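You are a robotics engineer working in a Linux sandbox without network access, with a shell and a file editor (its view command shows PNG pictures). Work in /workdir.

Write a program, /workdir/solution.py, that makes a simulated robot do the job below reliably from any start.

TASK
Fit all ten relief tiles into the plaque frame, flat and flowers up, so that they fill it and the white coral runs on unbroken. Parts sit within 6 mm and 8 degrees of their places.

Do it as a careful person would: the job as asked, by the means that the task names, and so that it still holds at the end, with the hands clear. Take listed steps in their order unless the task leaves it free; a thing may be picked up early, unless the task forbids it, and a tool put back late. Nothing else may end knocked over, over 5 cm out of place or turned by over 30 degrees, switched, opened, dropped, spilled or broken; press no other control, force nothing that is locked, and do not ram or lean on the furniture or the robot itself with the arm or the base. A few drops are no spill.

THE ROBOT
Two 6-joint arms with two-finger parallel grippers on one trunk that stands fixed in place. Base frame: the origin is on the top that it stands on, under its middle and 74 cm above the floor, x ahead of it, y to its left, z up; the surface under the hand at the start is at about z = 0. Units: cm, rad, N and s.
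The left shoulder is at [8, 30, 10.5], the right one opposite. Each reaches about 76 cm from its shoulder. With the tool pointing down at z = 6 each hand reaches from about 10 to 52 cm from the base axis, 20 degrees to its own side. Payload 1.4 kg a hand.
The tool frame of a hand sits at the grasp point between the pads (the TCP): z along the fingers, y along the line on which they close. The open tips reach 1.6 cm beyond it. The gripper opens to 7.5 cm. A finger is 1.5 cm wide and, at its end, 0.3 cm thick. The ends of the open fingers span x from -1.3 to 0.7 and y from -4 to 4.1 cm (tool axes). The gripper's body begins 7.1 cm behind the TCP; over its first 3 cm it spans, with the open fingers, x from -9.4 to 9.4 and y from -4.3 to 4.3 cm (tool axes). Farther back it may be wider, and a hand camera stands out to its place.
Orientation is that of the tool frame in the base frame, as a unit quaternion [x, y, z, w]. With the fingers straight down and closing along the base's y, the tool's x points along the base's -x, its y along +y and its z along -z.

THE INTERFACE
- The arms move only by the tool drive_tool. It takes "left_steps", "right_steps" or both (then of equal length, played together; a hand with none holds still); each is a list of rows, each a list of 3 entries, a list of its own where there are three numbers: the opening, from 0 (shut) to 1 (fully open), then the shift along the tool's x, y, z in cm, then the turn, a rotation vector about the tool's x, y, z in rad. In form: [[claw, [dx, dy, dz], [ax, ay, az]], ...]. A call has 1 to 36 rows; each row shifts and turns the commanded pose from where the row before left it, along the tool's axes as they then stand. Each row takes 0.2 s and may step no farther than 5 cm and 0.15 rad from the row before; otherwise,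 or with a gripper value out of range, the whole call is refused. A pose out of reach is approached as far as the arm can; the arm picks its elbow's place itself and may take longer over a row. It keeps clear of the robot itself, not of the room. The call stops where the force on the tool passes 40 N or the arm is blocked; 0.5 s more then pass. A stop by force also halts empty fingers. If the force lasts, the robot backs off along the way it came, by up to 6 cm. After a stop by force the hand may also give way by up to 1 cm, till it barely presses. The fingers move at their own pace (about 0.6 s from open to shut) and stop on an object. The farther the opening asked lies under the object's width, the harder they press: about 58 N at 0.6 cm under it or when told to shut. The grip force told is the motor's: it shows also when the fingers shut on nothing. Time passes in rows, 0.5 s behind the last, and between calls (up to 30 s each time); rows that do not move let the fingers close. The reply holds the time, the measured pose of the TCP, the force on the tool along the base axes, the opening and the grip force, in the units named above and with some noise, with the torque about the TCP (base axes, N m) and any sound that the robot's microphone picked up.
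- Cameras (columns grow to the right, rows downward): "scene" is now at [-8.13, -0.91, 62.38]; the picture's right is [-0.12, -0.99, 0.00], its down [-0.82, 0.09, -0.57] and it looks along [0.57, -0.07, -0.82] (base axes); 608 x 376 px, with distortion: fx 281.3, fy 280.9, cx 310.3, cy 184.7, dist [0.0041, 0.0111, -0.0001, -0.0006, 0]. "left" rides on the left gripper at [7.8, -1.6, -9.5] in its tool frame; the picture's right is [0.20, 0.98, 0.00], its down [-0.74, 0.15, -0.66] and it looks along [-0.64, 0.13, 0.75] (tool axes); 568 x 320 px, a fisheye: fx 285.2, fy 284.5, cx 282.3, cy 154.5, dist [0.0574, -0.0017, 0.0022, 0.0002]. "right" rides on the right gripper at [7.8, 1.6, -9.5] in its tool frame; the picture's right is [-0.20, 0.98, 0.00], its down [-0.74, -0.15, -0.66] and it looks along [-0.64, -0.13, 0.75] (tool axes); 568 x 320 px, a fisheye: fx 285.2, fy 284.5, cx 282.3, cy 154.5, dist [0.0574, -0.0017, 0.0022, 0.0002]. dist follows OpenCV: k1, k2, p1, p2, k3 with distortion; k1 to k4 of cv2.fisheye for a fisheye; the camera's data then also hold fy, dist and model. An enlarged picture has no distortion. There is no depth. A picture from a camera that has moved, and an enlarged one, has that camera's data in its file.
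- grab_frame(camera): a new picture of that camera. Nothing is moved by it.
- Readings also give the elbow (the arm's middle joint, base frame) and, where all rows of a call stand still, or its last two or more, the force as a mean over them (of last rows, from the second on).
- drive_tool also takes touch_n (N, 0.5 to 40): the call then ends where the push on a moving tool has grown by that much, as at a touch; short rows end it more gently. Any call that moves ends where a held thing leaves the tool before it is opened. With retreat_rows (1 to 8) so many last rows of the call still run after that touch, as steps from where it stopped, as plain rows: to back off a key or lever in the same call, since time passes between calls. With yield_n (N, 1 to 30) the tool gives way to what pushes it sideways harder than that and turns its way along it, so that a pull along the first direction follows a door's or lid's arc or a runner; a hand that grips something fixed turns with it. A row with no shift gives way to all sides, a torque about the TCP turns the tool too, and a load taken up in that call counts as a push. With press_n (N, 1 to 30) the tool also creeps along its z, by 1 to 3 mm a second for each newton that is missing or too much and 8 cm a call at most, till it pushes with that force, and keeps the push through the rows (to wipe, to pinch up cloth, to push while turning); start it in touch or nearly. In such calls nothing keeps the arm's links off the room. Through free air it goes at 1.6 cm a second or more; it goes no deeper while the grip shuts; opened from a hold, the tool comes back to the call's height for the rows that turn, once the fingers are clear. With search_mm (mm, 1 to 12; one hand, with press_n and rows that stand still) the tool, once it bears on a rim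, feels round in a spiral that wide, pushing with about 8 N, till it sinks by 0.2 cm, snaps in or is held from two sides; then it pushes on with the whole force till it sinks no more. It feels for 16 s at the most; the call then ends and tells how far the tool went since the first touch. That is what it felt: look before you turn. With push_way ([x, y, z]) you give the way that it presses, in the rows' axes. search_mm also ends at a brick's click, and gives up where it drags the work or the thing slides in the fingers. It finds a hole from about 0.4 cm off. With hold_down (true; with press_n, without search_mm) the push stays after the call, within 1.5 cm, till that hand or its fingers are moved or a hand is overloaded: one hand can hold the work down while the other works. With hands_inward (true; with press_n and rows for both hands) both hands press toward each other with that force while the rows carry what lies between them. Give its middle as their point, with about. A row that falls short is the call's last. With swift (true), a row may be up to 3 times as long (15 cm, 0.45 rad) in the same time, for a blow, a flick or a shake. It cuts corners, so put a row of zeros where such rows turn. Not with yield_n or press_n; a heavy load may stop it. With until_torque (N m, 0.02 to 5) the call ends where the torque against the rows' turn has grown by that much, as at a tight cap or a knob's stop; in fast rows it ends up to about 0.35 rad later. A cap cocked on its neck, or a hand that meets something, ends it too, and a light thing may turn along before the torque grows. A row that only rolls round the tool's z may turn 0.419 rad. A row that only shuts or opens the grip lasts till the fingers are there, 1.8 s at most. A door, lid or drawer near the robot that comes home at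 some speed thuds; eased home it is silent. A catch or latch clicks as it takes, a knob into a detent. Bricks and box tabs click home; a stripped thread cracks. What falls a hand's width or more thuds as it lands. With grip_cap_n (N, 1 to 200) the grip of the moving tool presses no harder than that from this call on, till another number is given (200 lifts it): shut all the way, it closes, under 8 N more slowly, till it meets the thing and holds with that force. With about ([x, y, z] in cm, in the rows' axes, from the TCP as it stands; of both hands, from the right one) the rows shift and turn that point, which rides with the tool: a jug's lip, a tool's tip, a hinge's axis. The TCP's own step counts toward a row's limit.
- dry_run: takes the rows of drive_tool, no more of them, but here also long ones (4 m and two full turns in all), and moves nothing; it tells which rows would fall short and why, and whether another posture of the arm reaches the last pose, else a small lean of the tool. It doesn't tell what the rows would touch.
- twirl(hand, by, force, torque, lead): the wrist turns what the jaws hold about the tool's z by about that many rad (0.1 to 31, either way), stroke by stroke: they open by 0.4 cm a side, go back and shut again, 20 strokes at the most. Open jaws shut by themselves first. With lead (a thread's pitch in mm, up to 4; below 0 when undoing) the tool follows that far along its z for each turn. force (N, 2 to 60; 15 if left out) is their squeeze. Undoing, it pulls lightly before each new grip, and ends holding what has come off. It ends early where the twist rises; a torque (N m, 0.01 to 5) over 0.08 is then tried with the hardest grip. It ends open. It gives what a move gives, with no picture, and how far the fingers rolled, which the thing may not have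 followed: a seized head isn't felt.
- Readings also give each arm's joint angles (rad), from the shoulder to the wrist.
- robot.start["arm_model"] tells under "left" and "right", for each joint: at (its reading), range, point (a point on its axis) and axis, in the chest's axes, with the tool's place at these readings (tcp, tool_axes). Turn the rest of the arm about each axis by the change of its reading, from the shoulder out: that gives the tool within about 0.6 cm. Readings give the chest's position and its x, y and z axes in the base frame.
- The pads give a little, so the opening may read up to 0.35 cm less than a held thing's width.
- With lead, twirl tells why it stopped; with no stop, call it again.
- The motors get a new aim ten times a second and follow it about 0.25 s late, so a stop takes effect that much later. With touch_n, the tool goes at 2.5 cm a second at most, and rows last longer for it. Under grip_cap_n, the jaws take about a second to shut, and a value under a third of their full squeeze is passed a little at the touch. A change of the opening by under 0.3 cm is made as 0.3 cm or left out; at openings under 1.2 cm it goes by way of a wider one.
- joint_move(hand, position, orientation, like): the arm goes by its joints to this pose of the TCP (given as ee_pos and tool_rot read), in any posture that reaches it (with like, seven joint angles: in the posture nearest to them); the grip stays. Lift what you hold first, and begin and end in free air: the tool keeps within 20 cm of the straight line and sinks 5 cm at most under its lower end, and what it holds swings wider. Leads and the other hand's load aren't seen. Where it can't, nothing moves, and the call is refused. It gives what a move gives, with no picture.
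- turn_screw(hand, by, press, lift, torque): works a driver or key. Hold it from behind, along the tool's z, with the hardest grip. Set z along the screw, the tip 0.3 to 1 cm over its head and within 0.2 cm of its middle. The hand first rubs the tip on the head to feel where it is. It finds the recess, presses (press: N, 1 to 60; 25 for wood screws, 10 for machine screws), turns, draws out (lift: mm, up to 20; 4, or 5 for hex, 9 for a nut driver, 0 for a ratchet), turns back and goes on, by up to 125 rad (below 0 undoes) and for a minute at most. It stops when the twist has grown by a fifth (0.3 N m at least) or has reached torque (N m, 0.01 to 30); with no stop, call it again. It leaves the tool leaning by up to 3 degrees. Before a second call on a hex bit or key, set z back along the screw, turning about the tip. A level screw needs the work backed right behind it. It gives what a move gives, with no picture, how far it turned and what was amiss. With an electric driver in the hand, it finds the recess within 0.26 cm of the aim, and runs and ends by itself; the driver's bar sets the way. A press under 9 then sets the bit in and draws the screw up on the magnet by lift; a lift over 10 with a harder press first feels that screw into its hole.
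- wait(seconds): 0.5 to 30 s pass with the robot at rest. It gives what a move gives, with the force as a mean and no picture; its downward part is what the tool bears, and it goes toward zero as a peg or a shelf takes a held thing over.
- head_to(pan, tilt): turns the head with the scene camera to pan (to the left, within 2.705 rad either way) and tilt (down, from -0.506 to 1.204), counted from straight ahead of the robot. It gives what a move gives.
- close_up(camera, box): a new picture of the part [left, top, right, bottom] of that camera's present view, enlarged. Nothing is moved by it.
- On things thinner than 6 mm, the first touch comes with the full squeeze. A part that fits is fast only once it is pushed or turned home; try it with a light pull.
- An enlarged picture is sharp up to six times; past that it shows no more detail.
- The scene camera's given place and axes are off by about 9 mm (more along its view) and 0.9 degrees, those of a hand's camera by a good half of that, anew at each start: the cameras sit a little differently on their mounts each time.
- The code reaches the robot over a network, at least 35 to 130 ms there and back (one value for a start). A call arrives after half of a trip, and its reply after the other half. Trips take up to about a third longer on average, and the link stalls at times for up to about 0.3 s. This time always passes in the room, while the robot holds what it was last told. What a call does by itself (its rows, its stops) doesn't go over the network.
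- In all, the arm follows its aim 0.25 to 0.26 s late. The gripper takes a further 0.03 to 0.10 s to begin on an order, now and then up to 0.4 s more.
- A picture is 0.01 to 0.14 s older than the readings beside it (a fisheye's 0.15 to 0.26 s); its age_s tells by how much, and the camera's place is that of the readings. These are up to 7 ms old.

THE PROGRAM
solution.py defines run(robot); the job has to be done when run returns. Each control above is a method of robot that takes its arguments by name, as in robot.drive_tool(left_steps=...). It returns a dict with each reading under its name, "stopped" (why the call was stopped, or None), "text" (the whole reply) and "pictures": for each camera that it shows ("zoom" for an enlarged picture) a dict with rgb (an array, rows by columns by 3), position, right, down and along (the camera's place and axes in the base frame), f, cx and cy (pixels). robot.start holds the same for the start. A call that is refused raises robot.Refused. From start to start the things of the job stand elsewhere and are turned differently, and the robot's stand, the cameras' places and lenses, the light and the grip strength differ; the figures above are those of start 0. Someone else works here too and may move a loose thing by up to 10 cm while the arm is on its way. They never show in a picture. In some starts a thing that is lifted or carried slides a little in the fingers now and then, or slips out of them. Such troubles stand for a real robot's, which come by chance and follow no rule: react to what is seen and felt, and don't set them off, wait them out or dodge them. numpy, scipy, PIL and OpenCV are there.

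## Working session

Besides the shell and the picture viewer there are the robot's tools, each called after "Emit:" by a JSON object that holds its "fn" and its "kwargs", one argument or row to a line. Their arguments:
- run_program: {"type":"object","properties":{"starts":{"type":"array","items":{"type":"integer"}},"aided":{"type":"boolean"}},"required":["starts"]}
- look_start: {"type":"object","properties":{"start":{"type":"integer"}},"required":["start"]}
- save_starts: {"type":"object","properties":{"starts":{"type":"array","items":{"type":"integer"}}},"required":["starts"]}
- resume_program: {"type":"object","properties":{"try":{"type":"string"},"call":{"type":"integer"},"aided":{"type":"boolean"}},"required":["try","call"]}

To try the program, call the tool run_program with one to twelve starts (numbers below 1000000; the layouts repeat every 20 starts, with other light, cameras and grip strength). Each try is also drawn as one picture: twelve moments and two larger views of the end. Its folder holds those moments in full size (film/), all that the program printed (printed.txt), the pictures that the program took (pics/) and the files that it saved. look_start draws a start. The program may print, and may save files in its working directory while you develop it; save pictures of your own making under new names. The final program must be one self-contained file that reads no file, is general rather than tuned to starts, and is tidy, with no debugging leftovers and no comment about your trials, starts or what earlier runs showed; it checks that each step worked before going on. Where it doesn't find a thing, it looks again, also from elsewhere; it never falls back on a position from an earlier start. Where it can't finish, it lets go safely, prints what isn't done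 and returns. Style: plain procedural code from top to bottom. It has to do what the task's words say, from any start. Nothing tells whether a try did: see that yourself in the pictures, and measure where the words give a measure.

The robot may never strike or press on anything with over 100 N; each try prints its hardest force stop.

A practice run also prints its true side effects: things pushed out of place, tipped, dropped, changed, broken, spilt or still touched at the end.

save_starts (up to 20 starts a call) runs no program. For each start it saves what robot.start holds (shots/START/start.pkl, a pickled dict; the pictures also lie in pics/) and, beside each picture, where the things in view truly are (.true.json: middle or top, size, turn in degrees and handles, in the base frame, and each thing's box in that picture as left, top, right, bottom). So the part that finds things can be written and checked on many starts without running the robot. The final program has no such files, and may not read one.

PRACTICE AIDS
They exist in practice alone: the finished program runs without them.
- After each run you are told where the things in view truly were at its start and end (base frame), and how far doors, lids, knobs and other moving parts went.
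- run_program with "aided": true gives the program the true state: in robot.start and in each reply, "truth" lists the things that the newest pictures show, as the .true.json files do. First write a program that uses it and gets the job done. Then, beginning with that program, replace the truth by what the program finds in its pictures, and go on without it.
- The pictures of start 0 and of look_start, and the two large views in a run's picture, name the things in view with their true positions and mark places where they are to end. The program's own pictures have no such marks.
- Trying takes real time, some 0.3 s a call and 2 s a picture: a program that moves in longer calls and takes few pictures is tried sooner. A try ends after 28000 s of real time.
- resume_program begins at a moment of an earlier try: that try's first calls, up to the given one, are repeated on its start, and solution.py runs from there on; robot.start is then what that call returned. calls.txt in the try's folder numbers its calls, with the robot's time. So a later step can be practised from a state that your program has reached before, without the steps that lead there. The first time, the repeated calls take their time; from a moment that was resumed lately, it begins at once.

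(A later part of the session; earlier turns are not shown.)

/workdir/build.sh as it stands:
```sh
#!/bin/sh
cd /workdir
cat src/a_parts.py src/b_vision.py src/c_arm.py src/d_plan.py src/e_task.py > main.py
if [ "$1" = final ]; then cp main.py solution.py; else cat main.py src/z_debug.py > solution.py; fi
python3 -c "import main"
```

```bash
cd /workdir && cat src/e_task.py src/z_debug.py
```

```text
# ---------------------------------------------------------------- looking over the table

def scene_view(robot, pan):
    for hand in SIDE:
        park(robot, hand)
    robot.head_to(pan=pan, tilt=0.9)
    robot.wait(seconds=0.5)
    return make_view(robot.grab_frame(camera="scene")["pictures"]["scene"])


def zoom_on(robot, wide, points):
    """An enlarged scene picture around some points."""
    pixels = project(wide, points)
    size = np.array(wide["hidden"].shape[::-1])
    half = size / 2 * np.clip(max(np.ptp(pixels, axis=0) / size) * 1.1, 0.14, 1)
    middle = np.clip((pixels.min(0) + pixels.max(0)) / 2, half, size - half)
    return make_view(enlarge(robot, "scene", np.r_[middle - half, middle + half]))


def look_down(robot, place):
    """Looks down on a place with the hand that reaches it best; returns that hand and its view."""
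    plane = pose(at=place)
    costs = {hand: grasp_costs(hand, up(8) @ plane, grasps(hand)) + (HOLDS[:, 1] - 0.2) ** 2 for hand in SIDE}
    hand = min(SIDE, key=lambda hand: costs[hand].min())
    park(robot, OTHER[hand])
    jaws[hand] = 1.0
    goal = up(9) @ plane @ grasps(hand)[costs[hand].argmin()]
    drive(robot, hand, arc(hand, command[hand], goal) + [goal] * 2)
    return hand, look(robot, hand)


def find_frame(robot):
    """Finds the frame with the scene camera; returns an enlarged view of it, with and without its flowers."""
    for pan in (0, 0.3, -0.3):
        wide = scene_view(robot, pan)
        for guess in frame_guesses(wide, (35, 0, RIM_HEIGHT - RIM_ABOVE_FACES), 28):
            view = zoom_on(robot, wide, apply(guess, flat(rectangle(OPENING + 3.5))))
            with suppress(Trouble):
                return view, follow_plaque(view, "scene", guess)
    raise Trouble("the frame is not to be seen")


def check_seated(robot):
    """Checks the seated tiles with the scene camera, and the doubtful ones again from close by."""
    overview, _ = find_frame(robot)
    for tile in list(seated):
        place = plaque["scene"] @ in_frame(tile, seated[tile])
        if not lies_home(overview, "scene", tile, place)[0]:
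            hand, view = look_down(robot, place[:3, 3])
            follow_plaque(view, hand)
            judge(view, hand, tile, plaque[hand] @ in_frame(tile, seated[tile]))


def survey(robot):
    """Finds the tiles that lie about; returns the places of blue things that it is unsure of."""
    shares, unsure = {}, []
    for pan in (0, 0.7, -0.7):
        if all(tile in seated or shares.get(tile, 0) > 0.65 for tile in ORDER):
            break
        wide = scene_view(robot, pan)
        points = grid(np.arange(0, 72, 0.5), np.arange(-72, 72, 0.5), 1.3)
        channels, shown = sample(wide, project(wide, points))
        shown &= ~near_opening(plaque["scene"], points, 1.5) | (not seated)
        blue = shown & (channels[..., BLUE] > 8) & (norm(points, axis=-1) > 10)
        count, labels = cv2.connectedComponents(cv2.dilate(blue.astype(np.uint8), np.ones((5, 5))))
        for patch in (points[blue & (labels == label)] for label in range(1, count)):
            middle = patch.mean(0)
            if len(patch) < 5 or any(norm(middle[:2] - loose[tile][:2, 3]) < 5 for tile in shares if shares[tile] > 0.65):
                continue
            view = zoom_on(robot, wide, np.r_[patch, [middle - (7, 7, 0), middle + (7, 7, 0)]])
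            for share, tile, where in identify(view, pose(at=middle), 6, plaque["scene"]):
                if share > shares.get(tile, 0.5):
                    shares[tile], loose[tile] = share, where
            unsure.append(middle)
    return [place for place in unsure if all(norm(place[:2] - loose[tile][:2, 3]) > 5 for tile in shares)]


def search(robot, tile):
    """Looks for a tile with the scene camera, and then all over the table with the hands' cameras."""
    sweep = [np.array([x, y, 1.3]) for x in (24, 46) for y in (-48, -24, 0, 24, 48)]
    unsure = survey(robot)
    if tile not in loose and tile in coral:
        share, where = pick_out(find_frame(robot)[1], tile, plaque["scene"] @ up(2), 16, (-2, 2))
        if share > 0.45:
            loose[tile] = where
    for place in unsure + sweep:
        if tile in loose:
            break
        hand, view = look_down(robot, place)
        for share, found, where in identify(view, pose(at=place), 15, plaque.get(hand, plaque["scene"])):
            if share > 0.55:
                loose.setdefault(found, where)


def free_spots(robot):
    """Even patches of the work surface on which a tile can be set down: (x, y, free radius)."""
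    points, radius = even_ground(scene_view(robot, 0))
    spots = []
    while radius.max() > 3.5 and len(spots) < 150:
        best = np.unravel_index(radius.argmax(), radius.shape)
        spots.append((*points[best][:2], radius[best]))
        radius[norm(points - points[best], axis=-1) < 3.2] = 0
    return spots


# ---------------------------------------------------------------- handling a tile

def at_frame(tile):
    return near_opening(plaque["scene"], loose[tile][:3, 3], 4)


def sight_tile(robot, hand, tile):
    """Finds the tile with the hand camera, also if it has been moved; returns the view."""
    view = look(robot, hand)
    among_others = at_frame(tile) and tile in coral
    share, where = refit(view, tile, loose[tile], not among_others)
    if among_others and share < 0.7:
        share, where = pick_out(follow_plaque(view, hand), tile, loose[tile], 7, (-2.5, 0, 2.5))
    elif share < 0.7:
        for found, name, there in identify(view, pose(at=loose[tile][:3, 3]), 14, plaque.get(hand, plaque["scene"])):
            if name == tile:
                share, where = max((share, where), (found, there), key=first)
                break
        if share < 0.5 and tile in coral:
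            share, where = max((share, where), pick_out(view, tile, loose[tile], 7, (-2.5, 0, 2.5)), key=first)
    if share < 0.45:
        del loose[tile]
        raise Trouble("the tile is not where it was seen")
    loose[tile] = where
    if share > 0.62 and not among_others:
        learn_coral(view, tile, where)
    return view


def sight_held(robot, hand, tile, grip):
    """Finds the held tile in a new picture; returns the view without it and its pose in the tool frame."""
    if not holds_flower(hand):
        raise Trouble("the tile has left the fingers")
    view, tool = look(robot, hand), measured(hand)
    where, share = fit_tile(view, tile, tool @ grip, (0.5, 0.5, 0.5, 0.1, 0.1, 0.1), (0.35, 0.25, 0.15, 0.1))
    random = np.random.default_rng(0)
    for attempt in range(40):
        if share > 0.7 - 0.005 * attempt:
            break
        guess = nudge(tool @ grip, random.normal(0, (0.3, 0.3, 0.3, 0.12, 0.12, 0.15)) * min(attempt / 8, 1.5))
        where, share = max((where, share), fit_tile(view, tile, guess), key=second)
    if share < 0.35:
        raise Trouble("the held tile cannot be made out")
    return covered(view, [slab(tile, where), apply(where, FLOWER)]), inv(tool) @ where


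def take_hold(robot, hand, tile, grasp):
    """Comes down on the tile's flower, looking on the way, and pinches it."""
    for _ in range(3):
        before = loose[tile]
        steer(robot, hand, drawn_up(before @ grasp, CLEAR_OF_FLOWER), 0.27)
        sight_tile(robot, hand, tile)
        if norm(loose[tile][:3, 3] - before[:3, 3]) > 2.5:
            raise Trouble("the tile has been moved")
        if distance(measured(hand), drawn_up(loose[tile] @ grasp, CLEAR_OF_FLOWER), 4) < 0.45:
            break
    for _ in range(3):
        steer(robot, hand, loose[tile] @ grasp, 0.16)
        if difference(measured(hand), loose[tile] @ grasp)[2] < -0.8:
            if not at_frame(tile):
                coral.pop(tile, None)
            raise Trouble("the fingers have met something on the way down")
        share, where = refit(look(robot, hand), tile, loose[tile], not at_frame(tile))
        if share < 0.5 or distance(where, loose[tile], 4) > 1.5:
            break
        loose[tile] = where
        if distance(measured(hand), where @ grasp, 4) < 0.26:
            break
    set_jaws(robot, hand, 0)
    if not holds_flower(hand):
        raise Trouble("the fingers missed the flower")


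def lift(robot, hand, tile, grasp):
    """Lifts the tile straight up and then clear of the others; returns its pose in the tool frame."""
    lifted = up(2) @ command[hand]
    move(robot, hand, line(command[hand], lifted, 0.8) + line(lifted, raised(hand, command[hand], 6.3)))
    return sight_held(robot, hand, tile, inv(grasp))[1]


def back_off(robot, hand):
    """Opens the fingers a little and rises clear of the flower."""
    set_jaws(robot, hand, RELEASED)
    clear = drawn_up(command[hand], CLEAR_OF_FLOWER)
    drive(robot, hand, line(command[hand], clear) + [clear])


def lay_down(robot, hand, tile, grip, goal):
    """Lowers the held tile toward a tool pose till it rests, and lets go."""
    drive(robot, hand, line(command[hand], up(3) @ goal))
    lower(robot, hand)
    loose[tile] = measured(hand) @ grip
    back_off(robot, hand)


def set_aside(robot, hand, tile, grip, spot):
    """Lays the held tile on a free spot."""
    move(robot, hand, arc(hand, command[hand], raised(hand, spot @ inv(grip), 6.5)))
    _, grip = sight_held(robot, hand, tile, grip)
    lay_down(robot, hand, tile, grip, spot @ inv(grip))
    sight_tile(robot, hand, tile)


def levelled(hand, goal):
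    """The reading that belongs to a tool pose seen from here; the frame is level, however the wrist makes it seem."""
    upright = planar((0, 0, heading(plaque[hand])))[:3, :3] @ plaque[hand][:3, :3].T
    change = difference(measured(hand), goal)
    return nudge(measured(hand), np.r_[upright @ change[:3], upright @ change[3:]])


def press_toward(robot, hand, goal, trail, wiggle):
    """Moves a tile that may be in touch across and then down toward a tool pose, circling as it sinks."""
    limit = np.array([0.25, 0.25, 0.15, 0.012, 0.012, 0.012])
    goal = nudge(goal, trail + np.clip(difference(measured(hand), command[hand]) - trail, -limit, limit))
    level = up(max(command[hand][2, 3] - goal[2, 3], 0)) @ goal
    path = line(command[hand], level)
    if wiggle:
        path += [nudge(goal, np.array([wiggle * np.cos(1.3 * i), wiggle * np.sin(1.3 * i), 0, 0, 0, 0])
                       + max(1 - i / 5, 0) * difference(goal, level)) for i in range(1, 10)]
    move(robot, hand, path + line(path[-1], goal))


def ease_in(robot, hand, tile, grip):
    """Brings the held tile over its place, eases it in and slides it up to its neighbours; returns its offset."""
    frame = plaque.get(hand, up(1) @ plaque["scene"])
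    move(robot, hand, arc(hand, command[hand], raised(hand, frame @ in_frame(tile, 0) @ inv(grip), 5.3)))
    hover, trail, pushes, slides = THICKNESS + RIM_ABOVE_FACES + 0.3, np.zeros(6), 0, 0
    for _ in range(30):
        view, grip = sight_held(robot, hand, tile, grip)
        follow_plaque(view, hand)
        offset, heights = lie_in_frame(hand, tile, measured(hand) @ grip)
        entry, _ = best_entry(tile)
        rows, gaps = free_room(tile)
        astray = norm((offset - entry) * (1, 1, 4))
        inside = heights.max() < THICKNESS - 0.25
        goal = levelled(hand, plaque[hand] @ in_frame(tile, RESTS[tile] if inside else entry) @ inv(grip))
        if strain(hand, goal, plaque[hand][2, 3]) > 2:
            raise Trouble("the place is out of reach with this grasp")
        if inside:
            if slides == 3 or heights.mean() < 0.2 and norm((offset - RESTS[tile]) * (1, 1, 4)) < 0.1:
                return offset
            press_toward(robot, hand, up(0.05) @ goal, trail, 0)
            slides += 1
        elif heights.min() > 3.8 or astray > 0.8 and heights.min() > hover - 0.4:
            steer(robot, hand, up(3) @ goal, 0.3)
        elif heights.min() < hover + 0.4 and (astray < 0.17 or min(gaps - rows @ offset) > 0.05) and pushes % 4 < 3:
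            press_toward(robot, hand, up(min(heights.mean() - 0.5, 0.4)) @ goal, trail, 0.08 + 0.07 * (pushes % 4))
            pushes += 1
        else:
            if heights.min() < hover - 0.4:
                move(robot, hand, line(command[hand], up(hover - heights.min()) @ command[hand]))
            trail = steer(robot, hand, up(hover) @ goal, 0.08)
            pushes += pushes % 4 == 3
    raise Trouble("the tile does not go in")


def seat(robot, hand, tile, grip):
    """Puts the held tile into its place, lets go and checks that it lies flat there."""
    offset = ease_in(robot, hand, tile, grip)
    back_off(robot, hand)
    seated[tile] = offset
    view = look(robot, hand)
    follow_plaque(view, hand)
    judge(view, hand, tile, plaque[hand] @ in_frame(tile, seated[tile]))
    if tile not in seated:
        raise Trouble("the tile does not lie flat in its place")


def approach(robot, tile):
    """Brings a hand over the tile; returns the hand, its grasp, and a spot if the tile has to be set aside first."""
    spots = []
    cost, hand, grasp, spot = choose(tile, SIDE, spots)
    if cost > 1.6:
        spots = free_spots(robot)
        cost, hand, grasp, spot = choose(tile, SIDE, spots)
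    park(robot, OTHER[hand])
    jaws[hand] = OPEN
    for _ in range(3):
        before = loose[tile] @ grasp
        move(robot, hand, arc(hand, command[hand], raised(hand, before, 7.5)))
        view = sight_tile(robot, hand, tile)
        cost, _, grasp, spot = choose(tile, [hand], spots, before)
        if distance(before, loose[tile] @ grasp, 10) < 5.5:
            break
    if cost > (6 if spots else 2.5):
        raise Trouble("the tile lies otherwise than it seemed")
    if at_frame(tile):
        follow_plaque(covered(view, [slab(tile, loose[tile]), apply(loose[tile], FLOWER)]), hand)
        judge(view, hand, tile, loose[tile])
    return hand, grasp, spot


def advance(robot, tile):
    """Takes a tile to its place, or to a spot from which it can be taken there; tells whether it had to be moved."""
    hand, grasp, spot = approach(robot, tile)
    if tile in seated:
        return False
    take_hold(robot, hand, tile, grasp)
    origin = command[hand]
    try:
        grip = lift(robot, hand, tile, grasp)
        del loose[tile]
        if spot is None:
            seat(robot, hand, tile, grip)
        else:
            set_aside(robot, hand, tile, grip, spot)
    except Trouble:
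        if holds_flower(hand):
            rise(robot, hand)
            drive(robot, hand, arc(hand, command[hand], raised(hand, origin, 6.3)))
            lay_down(robot, hand, tile, inv(grasp), origin)
        elif jaws[hand] == 0:
            fallen = measured(hand) @ inv(grasp)
            loose[tile] = pose((0, 0, heading(fallen)), (*fallen[:2, 3], 3))
        raise
    rise(robot, hand)
    return True


def let_go(robot):
    """Lowers what a hand still holds till it rests, opens the hands and lifts them."""
    for hand in SIDE:
        if holds_flower(hand):
            lower(robot, hand)
        if jaws[hand] == 0:
            set_jaws(robot, hand, RELEASED)
        rise(robot, hand)


# ---------------------------------------------------------------- the job

def fit_in(robot, tile):
    """Keeps at one tile till it is seated; tells whether anything may have been moved."""
    moved = False
    failed.clear()
    for _ in range(10):
        try:
            if tile not in loose and tile not in seated:
                search(robot, tile)
            if tile not in loose:
                break
            moved |= advance(robot, tile)
        except Trouble as trouble:
            print(f"Tile {tile}: {trouble}.")
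            failed.extend(command.values())
            let_go(robot)
            moved = True
    return moved


def run(robot):
    for known in (plaque, coral, loose, seated):
        known.clear()
    readings.update(robot.wait(seconds=0.5))
    for hand in SIDE:
        command[hand], jaws[hand], fingertip[hand] = measured(hand), 1.0, FINGERTIP
    try:
        for hand in SIDE:
            calibrate(robot, hand)
        find_frame(robot)
        survey(robot)
        for _ in range(4):
            if not any([fit_in(robot, tile) for tile in ORDER]):
                break
            check_seated(robot)
    except (Trouble, robot.Refused) as trouble:
        print(f"Stopped: {trouble}.")
        for hand in SIDE:
            command[hand] = measured(hand)
    let_go(robot)
    for hand in SIDE:
        park(robot, hand)
    left = [tile for tile in sorted(ORDER) if tile not in seated]
    print(f"Not done: tiles {left} are not in their places." if left else "All ten tiles lie flat in their places.")


# DEBUG HARNESS
import pickle as _pk, traceback as _tb, sys as _sys
np.set_printoptions(precision=2,suppress=True,linewidth=200)
_log=open('log.txt','w');_n=[0];_keep=[];_calls=[0];_lastview=[None];_truth=[None]
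def say(*a): print('%6.1f c%d'%(readings.get('t',0),_calls[0]),*a,file=_log,flush=True)
def _d(T): return np.r_[T[:3,3],np.degrees(np.arccos(np.clip(T[2,2],-1,1))),np.degrees(heading(T))]
def _wrap(name,after=None,before=None):
    f=globals()[name]
    def g(*a,**k):
        if before: before(*a,**k)
        r=f(*a,**k)
        if after: after(r,*a,**k)
        return r
    globals()[name]=g
_pics={}
def _mv(r,p):
    _n[0]+=1;r['id']=_n[0];_lastview[0]=r
    _keep.append(dict(new=1,id=_n[0],pic={k:v for k,v in p.items() if k!='rgb'},jpg=cv2.imencode('.jpg',p['rgb'].astype(np.uint8),[1,94,cv2.IMWRITE_JPEG_SAMPLING_FACTOR,cv2.IMWRITE_JPEG_SAMPLING_FACTOR_444])[1],draw=[],
      state=_pk.dumps(dict(readings={k:v for k,v in readings.items() if k not in('pictures','text')},command=command,jaws=jaws,mount=mount,fingertip=fingertip,plaque=plaque,loose=loose,seated=seated,coral={k:v.astype(np.float32) for k,v in coral.items()}))))
SAVE_PNG=False
def _draw(view,pts): _keep[view['id']-1]['draw'].append(project(view,pts))
_wrap('make_view',_mv)
_wrap('calibrate',lambda r,ro,h:say('tip',h,fingertip[h]))
_wrap('measure_fingertips',lambda r,v,g:say('  tips',v['id'],r))
_wrap('clearest',lambda r,v,t,p,*a:(say('  identify p%d'%v['id'],p[:2,3],'%.2f'%r[0],r[1],None if r[2] is None else _d(r[2])),r[2] is None or _draw(v,apply(r[2],SHAPES[r[1]]))))
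_wrap('pick_out',lambda r,v,t,p,*a:(say('  pickout p%d'%v['id'],p[:3,3],'%.2f'%r[0],_d(r[1])),_draw(v,apply(r[1],SHAPES[t]))))
_wrap('survey',lambda r,ro:say('survey',sorted(loose),sorted(seated),r,_d(plaque['scene']) if 'scene' in plaque else None))
def _ch(r,t,hs,sp,near=None):
    g=r[2];say('choose',t,list(hs),len(sp),'cost %.2f'%r[0],r[1],'lean %.0f'%np.degrees(np.arcsin(-g[2,0])),'q',joint_angles(r[1],loose[t]@g)[0],None if r[3] is None else _d(r[3]),'tile',_d(loose[t]))
_wrap('choose',_ch)
_fits=[]
_wrap('fit_tile',lambda r,v,*a,**k:_fits.append((v['id'],r[1])))
def _fs(): i=_fits[-1][0];s=[b for a,b in _fits if a==i];return 'p%d share %.2f/%d'%(i,max(s),len(s))
_wrap('sight_tile',lambda r,ro,h,t:(say('  sight',t,_fs(),_d(loose[t]),'in tips',(inv(measured(h))@loose[t])[:3,3]-fingertip[h],'F',readings[h+'_ft_force'],len(coral.get(t,()))),_draw(_lastview[0],apply(loose[t],SHAPES[t]))))
_wrap('refit',lambda r,v,t,g,a:(say('    refit',t,'p%d %.2f'%(v['id'],r[0]),difference(g,r[1])*[1,1,1,57,57,57]),_draw(v,apply(r[1],SHAPES[t]))))
_wrap('sight_held',lambda r,ro,h,t,g:(say('  held',t,_fs(),'moved',difference(g,r[1])*[1,1,1,57,57,57],'gap',readings[h+'_finger_gap'],readings[h+'_grip_force'],'F',readings[h+'_ft_force']),_draw(r[0],apply(measured(h)@r[1],SHAPES[t]))))
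_pf=[]
_wrap('fit_plaque',lambda r,v,*a:_pf.append((v['id'],r[0],r[2])))
def _fp(r,v,c,g=None):
    s=[b for a,b,_ in _pf if a==v['id']];r=max([x for x in _pf if x[0]==v['id']],key=lambda x:x[1])[2];say('  plaque p%d'%v['id'],c,'%.2f/%d'%(max(s),len(s)),plaque[c][:3,3],np.degrees(difference(pose((0,0,-np.pi/2)),plaque[c])[3:]),' '.join('%d:%.2f'%(k,x[1]) for k,x in r.items()))
    for z in (RIM_ABOVE_FACES,-THICKNESS): _draw(v,apply(plaque[c],flat(rectangle(OPENING),z)))
    for t,o in seated.items(): _draw(v,apply(plaque[c]@in_frame(t,o),SHAPES[t]))
_wrap('follow_plaque',_fp)
def _lf(r,h,t,w):
    e,c=best_entry(t);A,b=free_room(t)
    say('    lie',t,'off',r[0]*[1,1,57],'z %.2f..%.2f'%(r[1].min(),r[1].max()),'entry',e*[1,1,57],'clear %.2f of %.2f'%(min(b-A@r[0]),c))
_wrap('lie_in_frame',_lf)
_wrap('seat',lambda r,ro,h,t,g:say('SEATED',t,' '.join('%d:%s'%(k,(o-RESTS[k])*[1,1,57]) for k,o in seated.items())),lambda ro,h,t,g:say('seat',t,h,joint_angles(h,plaque.get(h,plaque['scene'])@in_frame(t,0)@inv(g))[0]))
_wrap('judge',lambda r,v,c,t,g:say('  judge',c,t,_fs(),'OK' if t in seated else 'NO'))
_wrap('look_down',lambda r,ro,p:say('lookdown',p,r[0],sorted(loose)))
_wrap('lies_home',lambda r,v,c,t,g:say('  home',c,t,_fs(),r[0]))
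_c0=[0]
_wrap('steer',lambda r,ro,h,g,t:say('    steer',_calls[0]-_c0[0],'err',difference(measured(h),g)*[1,1,1,57,57,57],'trail',r*[1,1,1,57,57,57]),lambda *a:_c0.__setitem__(0,_calls[0]))
_wrap('press_toward',lambda r,ro,h,g,t,w:say('    press',w))
_wrap('lay_down',lambda r,*a:say('SETDOWN'))
_wrap('drive',lambda r,ro,h,p,**k:r and say('  STOP',h,r[:90],difference(p[-1],measured(h)),joint_angles(h,p[-1])[0]))
_print=print
def print(*a,**k):
    _print(*a,**k)
    if 'file' not in k: say('PRINT',*a)
class _R:
    def __init__(s,r): s.r=r;s.start=r.start;s.Refused=r.Refused
    def __getattr__(s,n):
        f=getattr(s.r,n)
        def g(**k):
            r=f(**k);_calls[0]+=1
            for l in r['text'].split('\n'):
                if 'sound' in l or 'heard' in l or 'microphone' in l: say('  SOUND',l)
            return r
        return g
_run=run
def run(robot):
    try: _run(_R(robot))
    except Exception: say(_tb.format_exc());raise
    finally: _pk.dump(_keep,open('keep.pkl','wb'))
```

```bash
cd /workdir && ./build.sh && cp -r src src_v4 && ls runs
```

```text
002_start1
003_start0
004_start0
005_start1
005_start14
005_start18
005_start2
005_start3
005_start4
005_start5
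005_start9
006_start3
007_start10
007_start2
007_start7
007_start8
008_start0
008_start7
009_start1
009_start2
010_start1
010_start2
010_start3
010_start4
011_start3
012_start3
013_start3
014_start3
015_start3
016_start11
016_start12
016_start13
016_start6
```

Emit:
{"fn": "run_program", "kwargs": {
  "starts": [15,16,17,19]
}}

```text
start 15: the program ran to its end; ended at 851 s after 615 calls; force stops 0; side effects: none; picture: runs/017_start15/film.png
truly, at the start (base frame, cm): plaque frame middle [35.0, 6.0, 1.2], turned -90.0 degrees; relief tile middle [16.9, 45.8, 2.0], turned 158.0 degrees; relief tile middle [23.6, 31.0, 2.2], turned -112.0 degrees; relief tile middle [36.5, 37.4, 2.4], turned -63.0 degrees; relief tile middle [34.7, 53.4, 1.8], turned 4.0 degrees; relief tile middle [56.3, 37.2, 1.4], turned -33.0 degrees; relief tile middle [23.0, -15.7, 2.2], turned 40.0 degrees; relief tile middle [17.0, -36.2, 2.0], turned 52.0 degrees; relief tile middle [34.4, -26.0, 2.4], turned -133.0 degrees; relief tile middle [55.4, 0.1, 1.4], turned 47.0 degrees; relief tile middle [53.7, -39.2, 1.6], turned -165.0 degrees; second tile board middle [36.0, -24.0, 0.5], turned -90.0 degrees; tile board middle [35.5, 38.4, 0.5], turned -88.0 degrees
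truly, at the end (base frame, cm): plaque frame middle [35.0, 6.0, 1.2], turned -90.0 degrees; relief tile middle [30.2, 1.9, 2.6], turned -90.0 degrees; relief tile middle [39.6, 15.1, 2.4], turned -90.0 degrees; relief tile middle [33.6, 6.6, 2.6], turned -90.0 degrees; relief tile middle [30.9, -3.5, 2.4], turned -90.0 degrees; relief tile middle [38.6, 10.6, 2.6], turned -90.0 degrees; relief tile middle [29.5, 9.7, 2.4], turned -90.0 degrees; relief tile middle [39.2, -3.8, 2.6], turned -90.0 degrees; relief tile middle [31.3, 14.6, 2.6], turned -90.0 degrees; relief tile middle [40.6, 5.4, 2.6], turned -90.0 degrees; relief tile middle [38.7, 1.3, 2.4], turned -90.0 degrees
Tile 8: the arm does not reach that far.
All ten tiles lie flat in their places.

start 16: the program ran to its end; ended at 783 s after 592 calls; force stops 0; side effects: none; picture: runs/017_start16/film.png
truly, at the start (base frame, cm): plaque frame middle [35.0, -4.0, 1.2], turned -90.0 degrees; relief tile middle [25.5, 33.8, 2.4], turned 83.0 degrees; relief tile middle [25.3, 20.7, 2.2], turned -110.0 degrees; relief tile middle [37.9, 27.7, 2.4], turned -60.0 degrees; relief tile middle [47.4, 44.6, 1.8], turned 121.0 degrees; relief tile middle [53.2, -4.2, 1.4], turned -3.0 degrees; relief tile middle [22.1, -26.7, 2.2], turned 40.0 degrees; relief tile middle [21.5, -44.2, 2.4], turned 76.0 degrees; relief tile middle [33.6, -36.9, 2.4], turned -132.0 degrees; relief tile middle [52.6, -26.7, 2.0], turned 93.0 degrees; relief tile middle [49.4, -47.3, 2.1], turned -71.0 degrees; tile board middle [36.9, 28.7, 0.5], turned -85.0 degrees; second tile board middle [35.2, -34.9, 0.5], turned -90.0 degrees
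truly, at the end (base frame, cm): plaque frame middle [35.0, -4.0, 1.2], turned -90.0 degrees; relief tile middle [30.3, -8.1, 2.6], turned -90.0 degrees; relief tile middle [39.5, 5.2, 2.4], turned -90.0 degrees; relief tile middle [33.7, -3.5, 2.6], turned -90.0 degrees; relief tile middle [30.9, -13.6, 2.4], turned -90.0 degrees; relief tile middle [38.6, 0.6, 2.6], turned -90.0 degrees; relief tile middle [29.5, -0.3, 2.4], turned -90.0 degrees; relief tile middle [39.1, -13.5, 2.6], turned -90.0 degrees; relief tile middle [31.4, 4.4, 2.6], turned -90.0 degrees; relief tile middle [40.6, -4.8, 2.6], turned -90.0 degrees; relief tile middle [38.6, -8.9, 2.4], turned -90.0 degrees
All ten tiles lie flat in their places.

start 17: the program ran to its end; ended at 759 s after 594 calls; force stops 0; side effects: none; picture: runs/017_start17/film.png
truly, at the start (base frame, cm): plaque frame middle [35.0, -4.0, 1.2], turned -90.0 degrees; relief tile middle [20.8, 36.6, 2.4], turned 105.0 degrees; relief tile middle [24.2, 21.1, 2.2], turned -116.0 degrees; relief tile middle [37.6, 26.6, 2.4], turned -67.0 degrees; relief tile middle [43.4, 43.1, 1.2], turned 101.0 degrees; relief tile middle [54.3, 12.7, 1.4], turned -34.0 degrees; relief tile middle [23.0, -25.7, 2.2], turned 40.0 degrees; relief tile middle [34.9, -50.6, 1.4], turned 175.0 degrees; relief tile middle [34.4, -36.0, 2.4], turned -133.0 degrees; relief tile middle [55.6, -2.7, 1.4], turned 50.0 degrees; relief tile middle [54.9, -20.9, 1.8], turned -23.0 degrees; tile board middle [36.6, 27.7, 0.5], turned -91.0 degrees; second tile board middle [36.0, -34.0, 0.5], turned -90.0 degrees
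truly, at the end (base frame, cm): plaque frame middle [35.0, -4.0, 1.2], turned -90.0 degrees; relief tile middle [30.2, -8.0, 2.6], turned -90.0 degrees; relief tile middle [39.5, 5.2, 2.4], turned -90.0 degrees; relief tile middle [33.7, -3.3, 2.6], turned -90.0 degrees; relief tile middle [30.9, -13.3, 2.4], turned -90.0 degrees; relief tile middle [38.6, 0.7, 2.6], turned -90.0 degrees; relief tile middle [29.5, -0.1, 2.4], turned -90.0 degrees; relief tile middle [39.2, -13.5, 2.6], turned -90.0 degrees; relief tile middle [31.3, 4.6, 2.6], turned -90.0 degrees; relief tile middle [40.6, -4.7, 2.6], turned -90.0 degrees; relief tile middle [38.7, -8.8, 2.4], turned -90.0 degrees
Tile 8: stopped in row 5 (right hand): the held thing left the tool; the commanded pose is now the measured one.
Tile 2: stopped in row 11 (left hand): the held thing left the tool; the commanded pose is now the measured one.
All ten tiles lie flat in their places.

start 19: the program ran to its end; ended at 759 s after 574 calls; force stops 0; side effects: none; picture: runs/017_start19/film.png
truly, at the start (base frame, cm): plaque frame middle [35.0, 6.0, 1.2], turned -90.0 degrees; relief tile middle [22.4, 46.2, 2.4], turned 46.0 degrees; relief tile middle [23.1, 30.6, 2.2], turned -114.0 degrees; relief tile middle [36.2, 36.6, 2.4], turned -64.0 degrees; relief tile middle [45.4, 50.8, 2.0], turned 25.0 degrees; relief tile middle [52.9, 30.1, 2.2], turned -74.0 degrees; relief tile middle [23.0, -15.7, 2.2], turned 40.0 degrees; relief tile middle [35.0, -41.0, 1.4], turned 74.0 degrees; relief tile middle [34.4, -26.0, 2.4], turned -133.0 degrees; relief tile middle [55.6, -17.7, 1.4], turned -45.0 degrees; relief tile middle [51.1, -39.8, 1.6], turned 147.0 degrees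; second tile board middle [36.0, -24.0, 0.5], turned -90.0 degrees; tile board middle [35.2, 37.6, 0.5], turned -89.0 degrees
truly, at the end (base frame, cm): plaque frame middle [35.0, 6.0, 1.2], turned -90.0 degrees; relief tile middle [30.2, 1.8, 2.6], turned -90.0 degrees; relief tile middle [39.5, 15.2, 2.4], turned -91.0 degrees; relief tile middle [33.6, 6.6, 2.6], turned -90.0 degrees; relief tile middle [30.9, -3.6, 2.4], turned -90.0 degrees; relief tile middle [38.5, 10.6, 2.6], turned -90.0 degrees; relief tile middle [29.5, 9.8, 2.4], turned -90.0 degrees; relief tile middle [39.1, -3.8, 2.6], turned -90.0 degrees; relief tile middle [31.3, 14.5, 2.6], turned -90.0 degrees; relief tile middle [40.6, 5.2, 2.6], turned -90.0 degrees; relief tile middle [38.6, 1.1, 2.4], turned -90.0 degrees
All ten tiles lie flat in their places.
```

View /workdir/runs/017_start17/film.png

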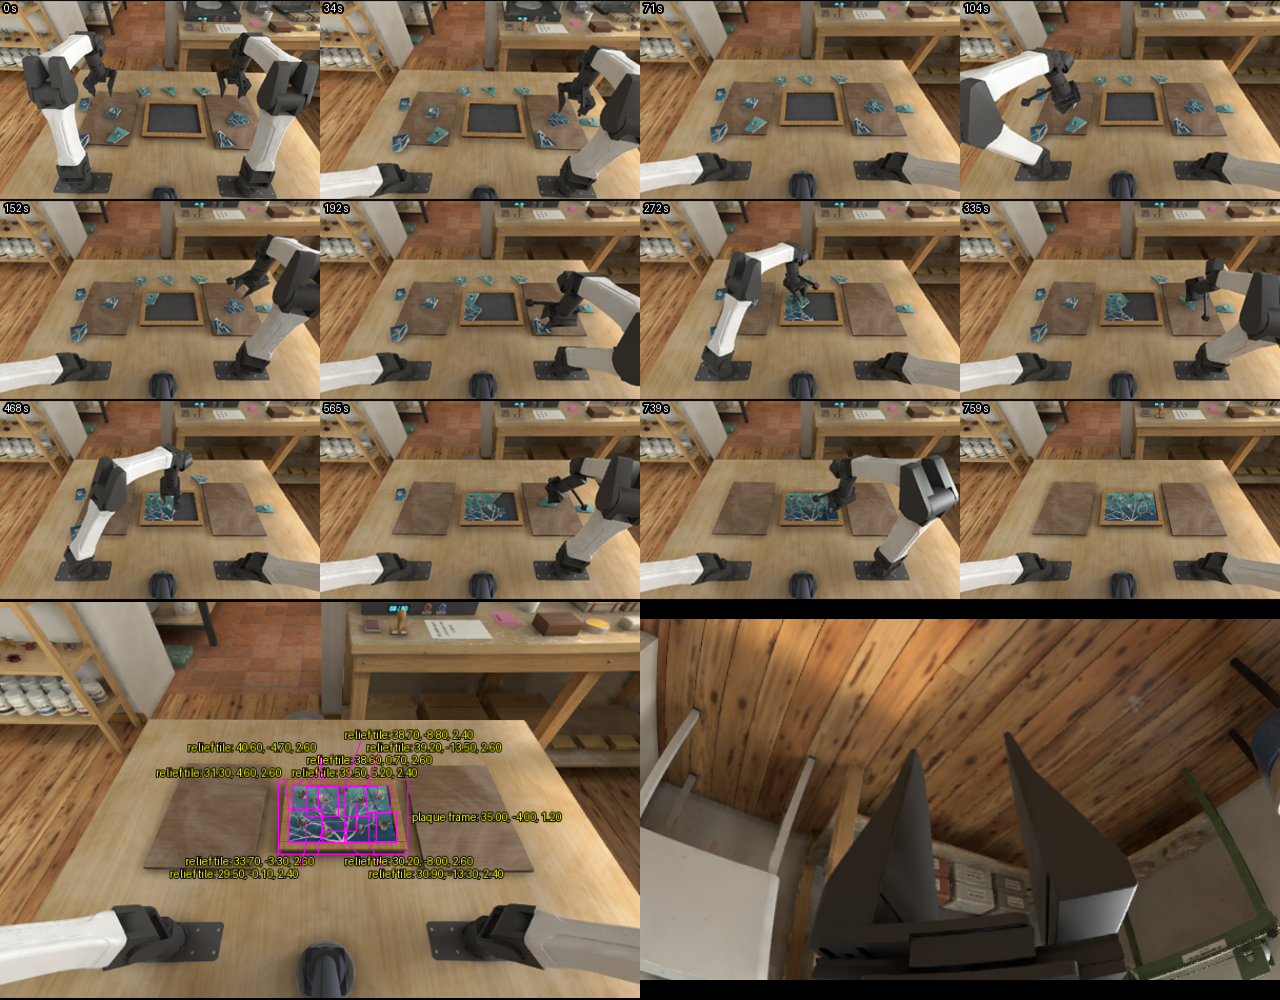

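```bash
cd /workdir && grep -n "STOP\|PRINT\|SOUND" runs/017_*/log.txt | cut -c1-260; for s in 15 16 17 19; do echo $s $(grep -c press runs/017_start$s/log.txt) $(grep -c SETDOWN runs/017_start$s/log.txt); done
```

```text
runs/017_start15/log.txt:98: 199.5 c118   STOP right stopped in row 9 (right hand): the force on the tool changed by as much as was asked; the  [-0.18 -0.15  1.64 -0.    0.01  0.  ] [ 1.48  0.68  1.34  1.12 -0.    0.96]
runs/017_start15/log.txt:99: 200.9 c119   STOP right stopped in row 4 (right hand): the force on the tool changed by as much as was asked; the  [-0.18 -0.16  3.85 -0.    0.    0.  ] [ 1.48  0.71  1.39  1.04 -0.    0.96]
runs/017_start15/log.txt:249: 395.6 c269 PRINT Tile 8: the arm does not reach that far.
runs/017_start15/log.txt:265: 445.3 c297   STOP right stopped in row 12 (right hand): the force on the tool changed by as much as was asked; the [-0.21 -0.22  0.24  0.    0.   -0.01] [1.21 0.51 1.61 0.96 0.61 1.42]
runs/017_start15/log.txt:266: 446.6 c298   STOP right stopped in row 3 (right hand): the force on the tool changed by as much as was asked; the  [-0.15 -0.23  3.99  0.    0.   -0.01] [1.21 0.56 1.69 0.83 0.61 1.42]
runs/017_start15/log.txt:436: 666.1 c472   STOP right stopped in row 10 (right hand): the force on the tool changed by as much as was asked; the [-0.2  -0.25  1.28 -0.    0.01  0.  ] [ 1.47  0.62  1.44  1.03 -0.54 -1.46]
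runs/017_start15/log.txt:437: 667.0 c473   STOP right stopped in row 2 (right hand): the force on the tool changed by as much as was asked; the  [-0.19 -0.23  3.97 -0.    0.    0.  ] [ 1.47  0.65  1.5   0.93 -0.54 -1.46]
runs/017_start15/log.txt:607: 848.5 c615 PRINT All ten tiles lie flat in their places.
runs/017_start16/log.txt:189: 290.6 c195   STOP right stopped in row 11 (right hand): the force on the tool changed by as much as was asked; the [ 0.09 -0.23  0.76 -0.    0.    0.  ] [ 1.   -0.26  2.46  0.79  0.43  1.24]
runs/017_start16/log.txt:190: 291.7 c196   STOP right stopped in row 3 (right hand): the force on the tool changed by as much as was asked; the  [ 0.02 -0.23  3.98 -0.01  0.    0.  ] [ 1.   -0.19  2.55  0.63  0.43  1.24]
runs/017_start16/log.txt:260: 404.2 c280   STOP right stopped in row 9 (right hand): the force on the tool changed by as much as was asked; the  [-0.15 -0.22  1.58  0.    0.01  0.  ] [-0.08  0.07  2.18  0.51 -0.21 -0.42]
runs/017_start16/log.txt:261: 405.5 c281   STOP right stopped in row 3 (right hand): the force on the tool changed by as much as was asked; the  [-0.07 -0.25  3.98  0.    0.01  0.  ] [-0.08  0.12  2.23  0.4  -0.21 -0.42]
runs/017_start16/log.txt:518: 707.5 c538   STOP left stopped in row 1 (left hand): the force on the tool changed by as much as was asked; the c [-0.41  0.1   4.23  0.   -0.   -0.  ] [-1.39  0.54  1.52  0.91 -0.05 -0.35]
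runs/017_start16/log.txt:519: 710.3 c539   STOP left stopped in row 11 (left hand): the force on the tool changed by as much as was asked; the  [-0.4   0.02  0.95 -0.   -0.   -0.  ] [-1.39  0.53  1.52  0.92 -0.05 -0.35]
runs/017_start16/log.txt:520: 711.7 c540   STOP left stopped in row 4 (left hand): the force on the tool changed by as much as was asked; the c [-0.43 -0.03  3.84 -0.   -0.   -0.  ] [-1.39  0.57  1.59  0.81 -0.05 -0.35]
runs/017_start16/log.txt:593: 780.0 c592 PRINT All ten tiles lie flat in their places.
runs/017_start17/log.txt:224: 332.3 c238   STOP right stopped in row 10 (right hand): the force on the tool changed by as much as was asked; the [-0.13 -0.11  1.05  0.    0.    0.  ] [-0.18 -0.04  2.32  0.35  0.18  0.3 ]
runs/017_start17/log.txt:225: 333.5 c239   STOP right stopped in row 3 (right hand): the force on the tool changed by as much as was asked; the  [-0.11 -0.1   3.98  0.    0.    0.  ] [-0.18  0.03  2.39  0.21  0.18  0.3 ]
runs/017_start17/log.txt:238: 349.7 c255   STOP right stopped in row 5 (right hand): the held thing left the tool; the commanded pose is now the [-0.03 -0.13 -4.43  0.    0.01 -0.  ] [ 0.02  0.22  1.69  1.19 -0.04  1.02]
runs/017_start17/log.txt:239: 349.7 c255 PRINT Tile 8: stopped in row 5 (right hand): the held thing left the tool; the commanded pose is now the measured one.
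runs/017_start17/log.txt:297: 431.5 c317   STOP left stopped in row 11 (left hand): the held thing left the tool; the commanded pose is now the [-0.01  0.12  0.15 -0.01 -0.   -0.  ] [0.   0.24 1.67 1.22 0.02 1.1 ]
runs/017_start17/log.txt:298: 431.5 c317 PRINT Tile 2: stopped in row 11 (left hand): the held thing left the tool; the commanded pose is now the measured one.
runs/017_start17/log.txt:409: 563.6 c434   STOP right stopped in row 11 (right hand): the force on the tool changed by as much as was asked; the [-0.32  0.16  1.02 -0.01  0.01  0.01] [-0.27  0.17  2.05  0.78  0.51  1.28]
runs/017_start17/log.txt:410: 564.6 c435   STOP right stopped in row 2 (right hand): the force on the tool changed by as much as was asked; the  [-0.3   0.11  3.97 -0.    0.01  0.  ] [-0.27  0.22  2.12  0.66  0.51  1.28]
runs/017_start17/log.txt:510: 687.9 c542   STOP left stopped in row 9 (left hand): the force on the tool changed by as much as was asked; the c [-0.18 -0.19  1.89 -0.    0.01 -0.  ] [-1.27  0.61  1.47  1.07  0.    1.44]
runs/017_start17/log.txt:511: 689.2 c543   STOP left stopped in row 4 (left hand): the force on the tool changed by as much as was asked; the c [-0.2  -0.15  3.92 -0.    0.01 -0.  ] [-1.27  0.63  1.52  0.99  0.    1.44]
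runs/017_start17/log.txt:583: 756.9 c594 PRINT All ten tiles lie flat in their places.
runs/017_start19/log.txt:91: 177.3 c107   STOP right stopped in row 9 (right hand): the force on the tool changed by as much as was asked; the  [-0.09 -0.18  1.75 -0.   -0.   -0.  ] [ 1.3   0.61  1.47  1.07  0.   -1.48]
runs/017_start19/log.txt:92: 178.6 c108   STOP right stopped in row 4 (right hand): the force on the tool changed by as much as was asked; the  [-0.04 -0.18  4.   -0.    0.   -0.  ] [ 1.3   0.64  1.52  0.99  0.   -1.48]
runs/017_start19/log.txt:212: 344.4 c233   STOP left stopped in row 13 (left hand): the force on the tool changed by as much as was asked; the  [-0.28  0.14  0.37  0.   -0.   -0.  ] [-1.04 -0.28  2.44  0.9  -0.45 -1.38]
runs/017_start19/log.txt:213: 345.6 c234   STOP left stopped in row 3 (left hand): the force on the tool changed by as much as was asked; the c [-0.28  0.13  3.99  0.   -0.   -0.01] [-1.04 -0.2   2.54  0.72 -0.45 -1.38]
runs/017_start19/log.txt:266: 427.4 c297   STOP right stopped in row 9 (right hand): the force on the tool changed by as much as was asked; the  [ 0.19 -0.31  1.9  -0.01 -0.01 -0.01] [1.38 0.55 1.56 0.69 0.05 0.19]
runs/017_start19/log.txt:267: 428.4 c298   STOP right stopped in row 2 (right hand): the force on the tool changed by as much as was asked; the  [ 0.21 -0.3   4.05 -0.01 -0.01 -0.01] [1.38 0.58 1.6  0.61 0.05 0.19]
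runs/017_start19/log.txt:575: 756.5 c574 PRINT All ten tiles lie flat in their places.
15 35 3
16 40 3
17 35 3
19 39 3
```

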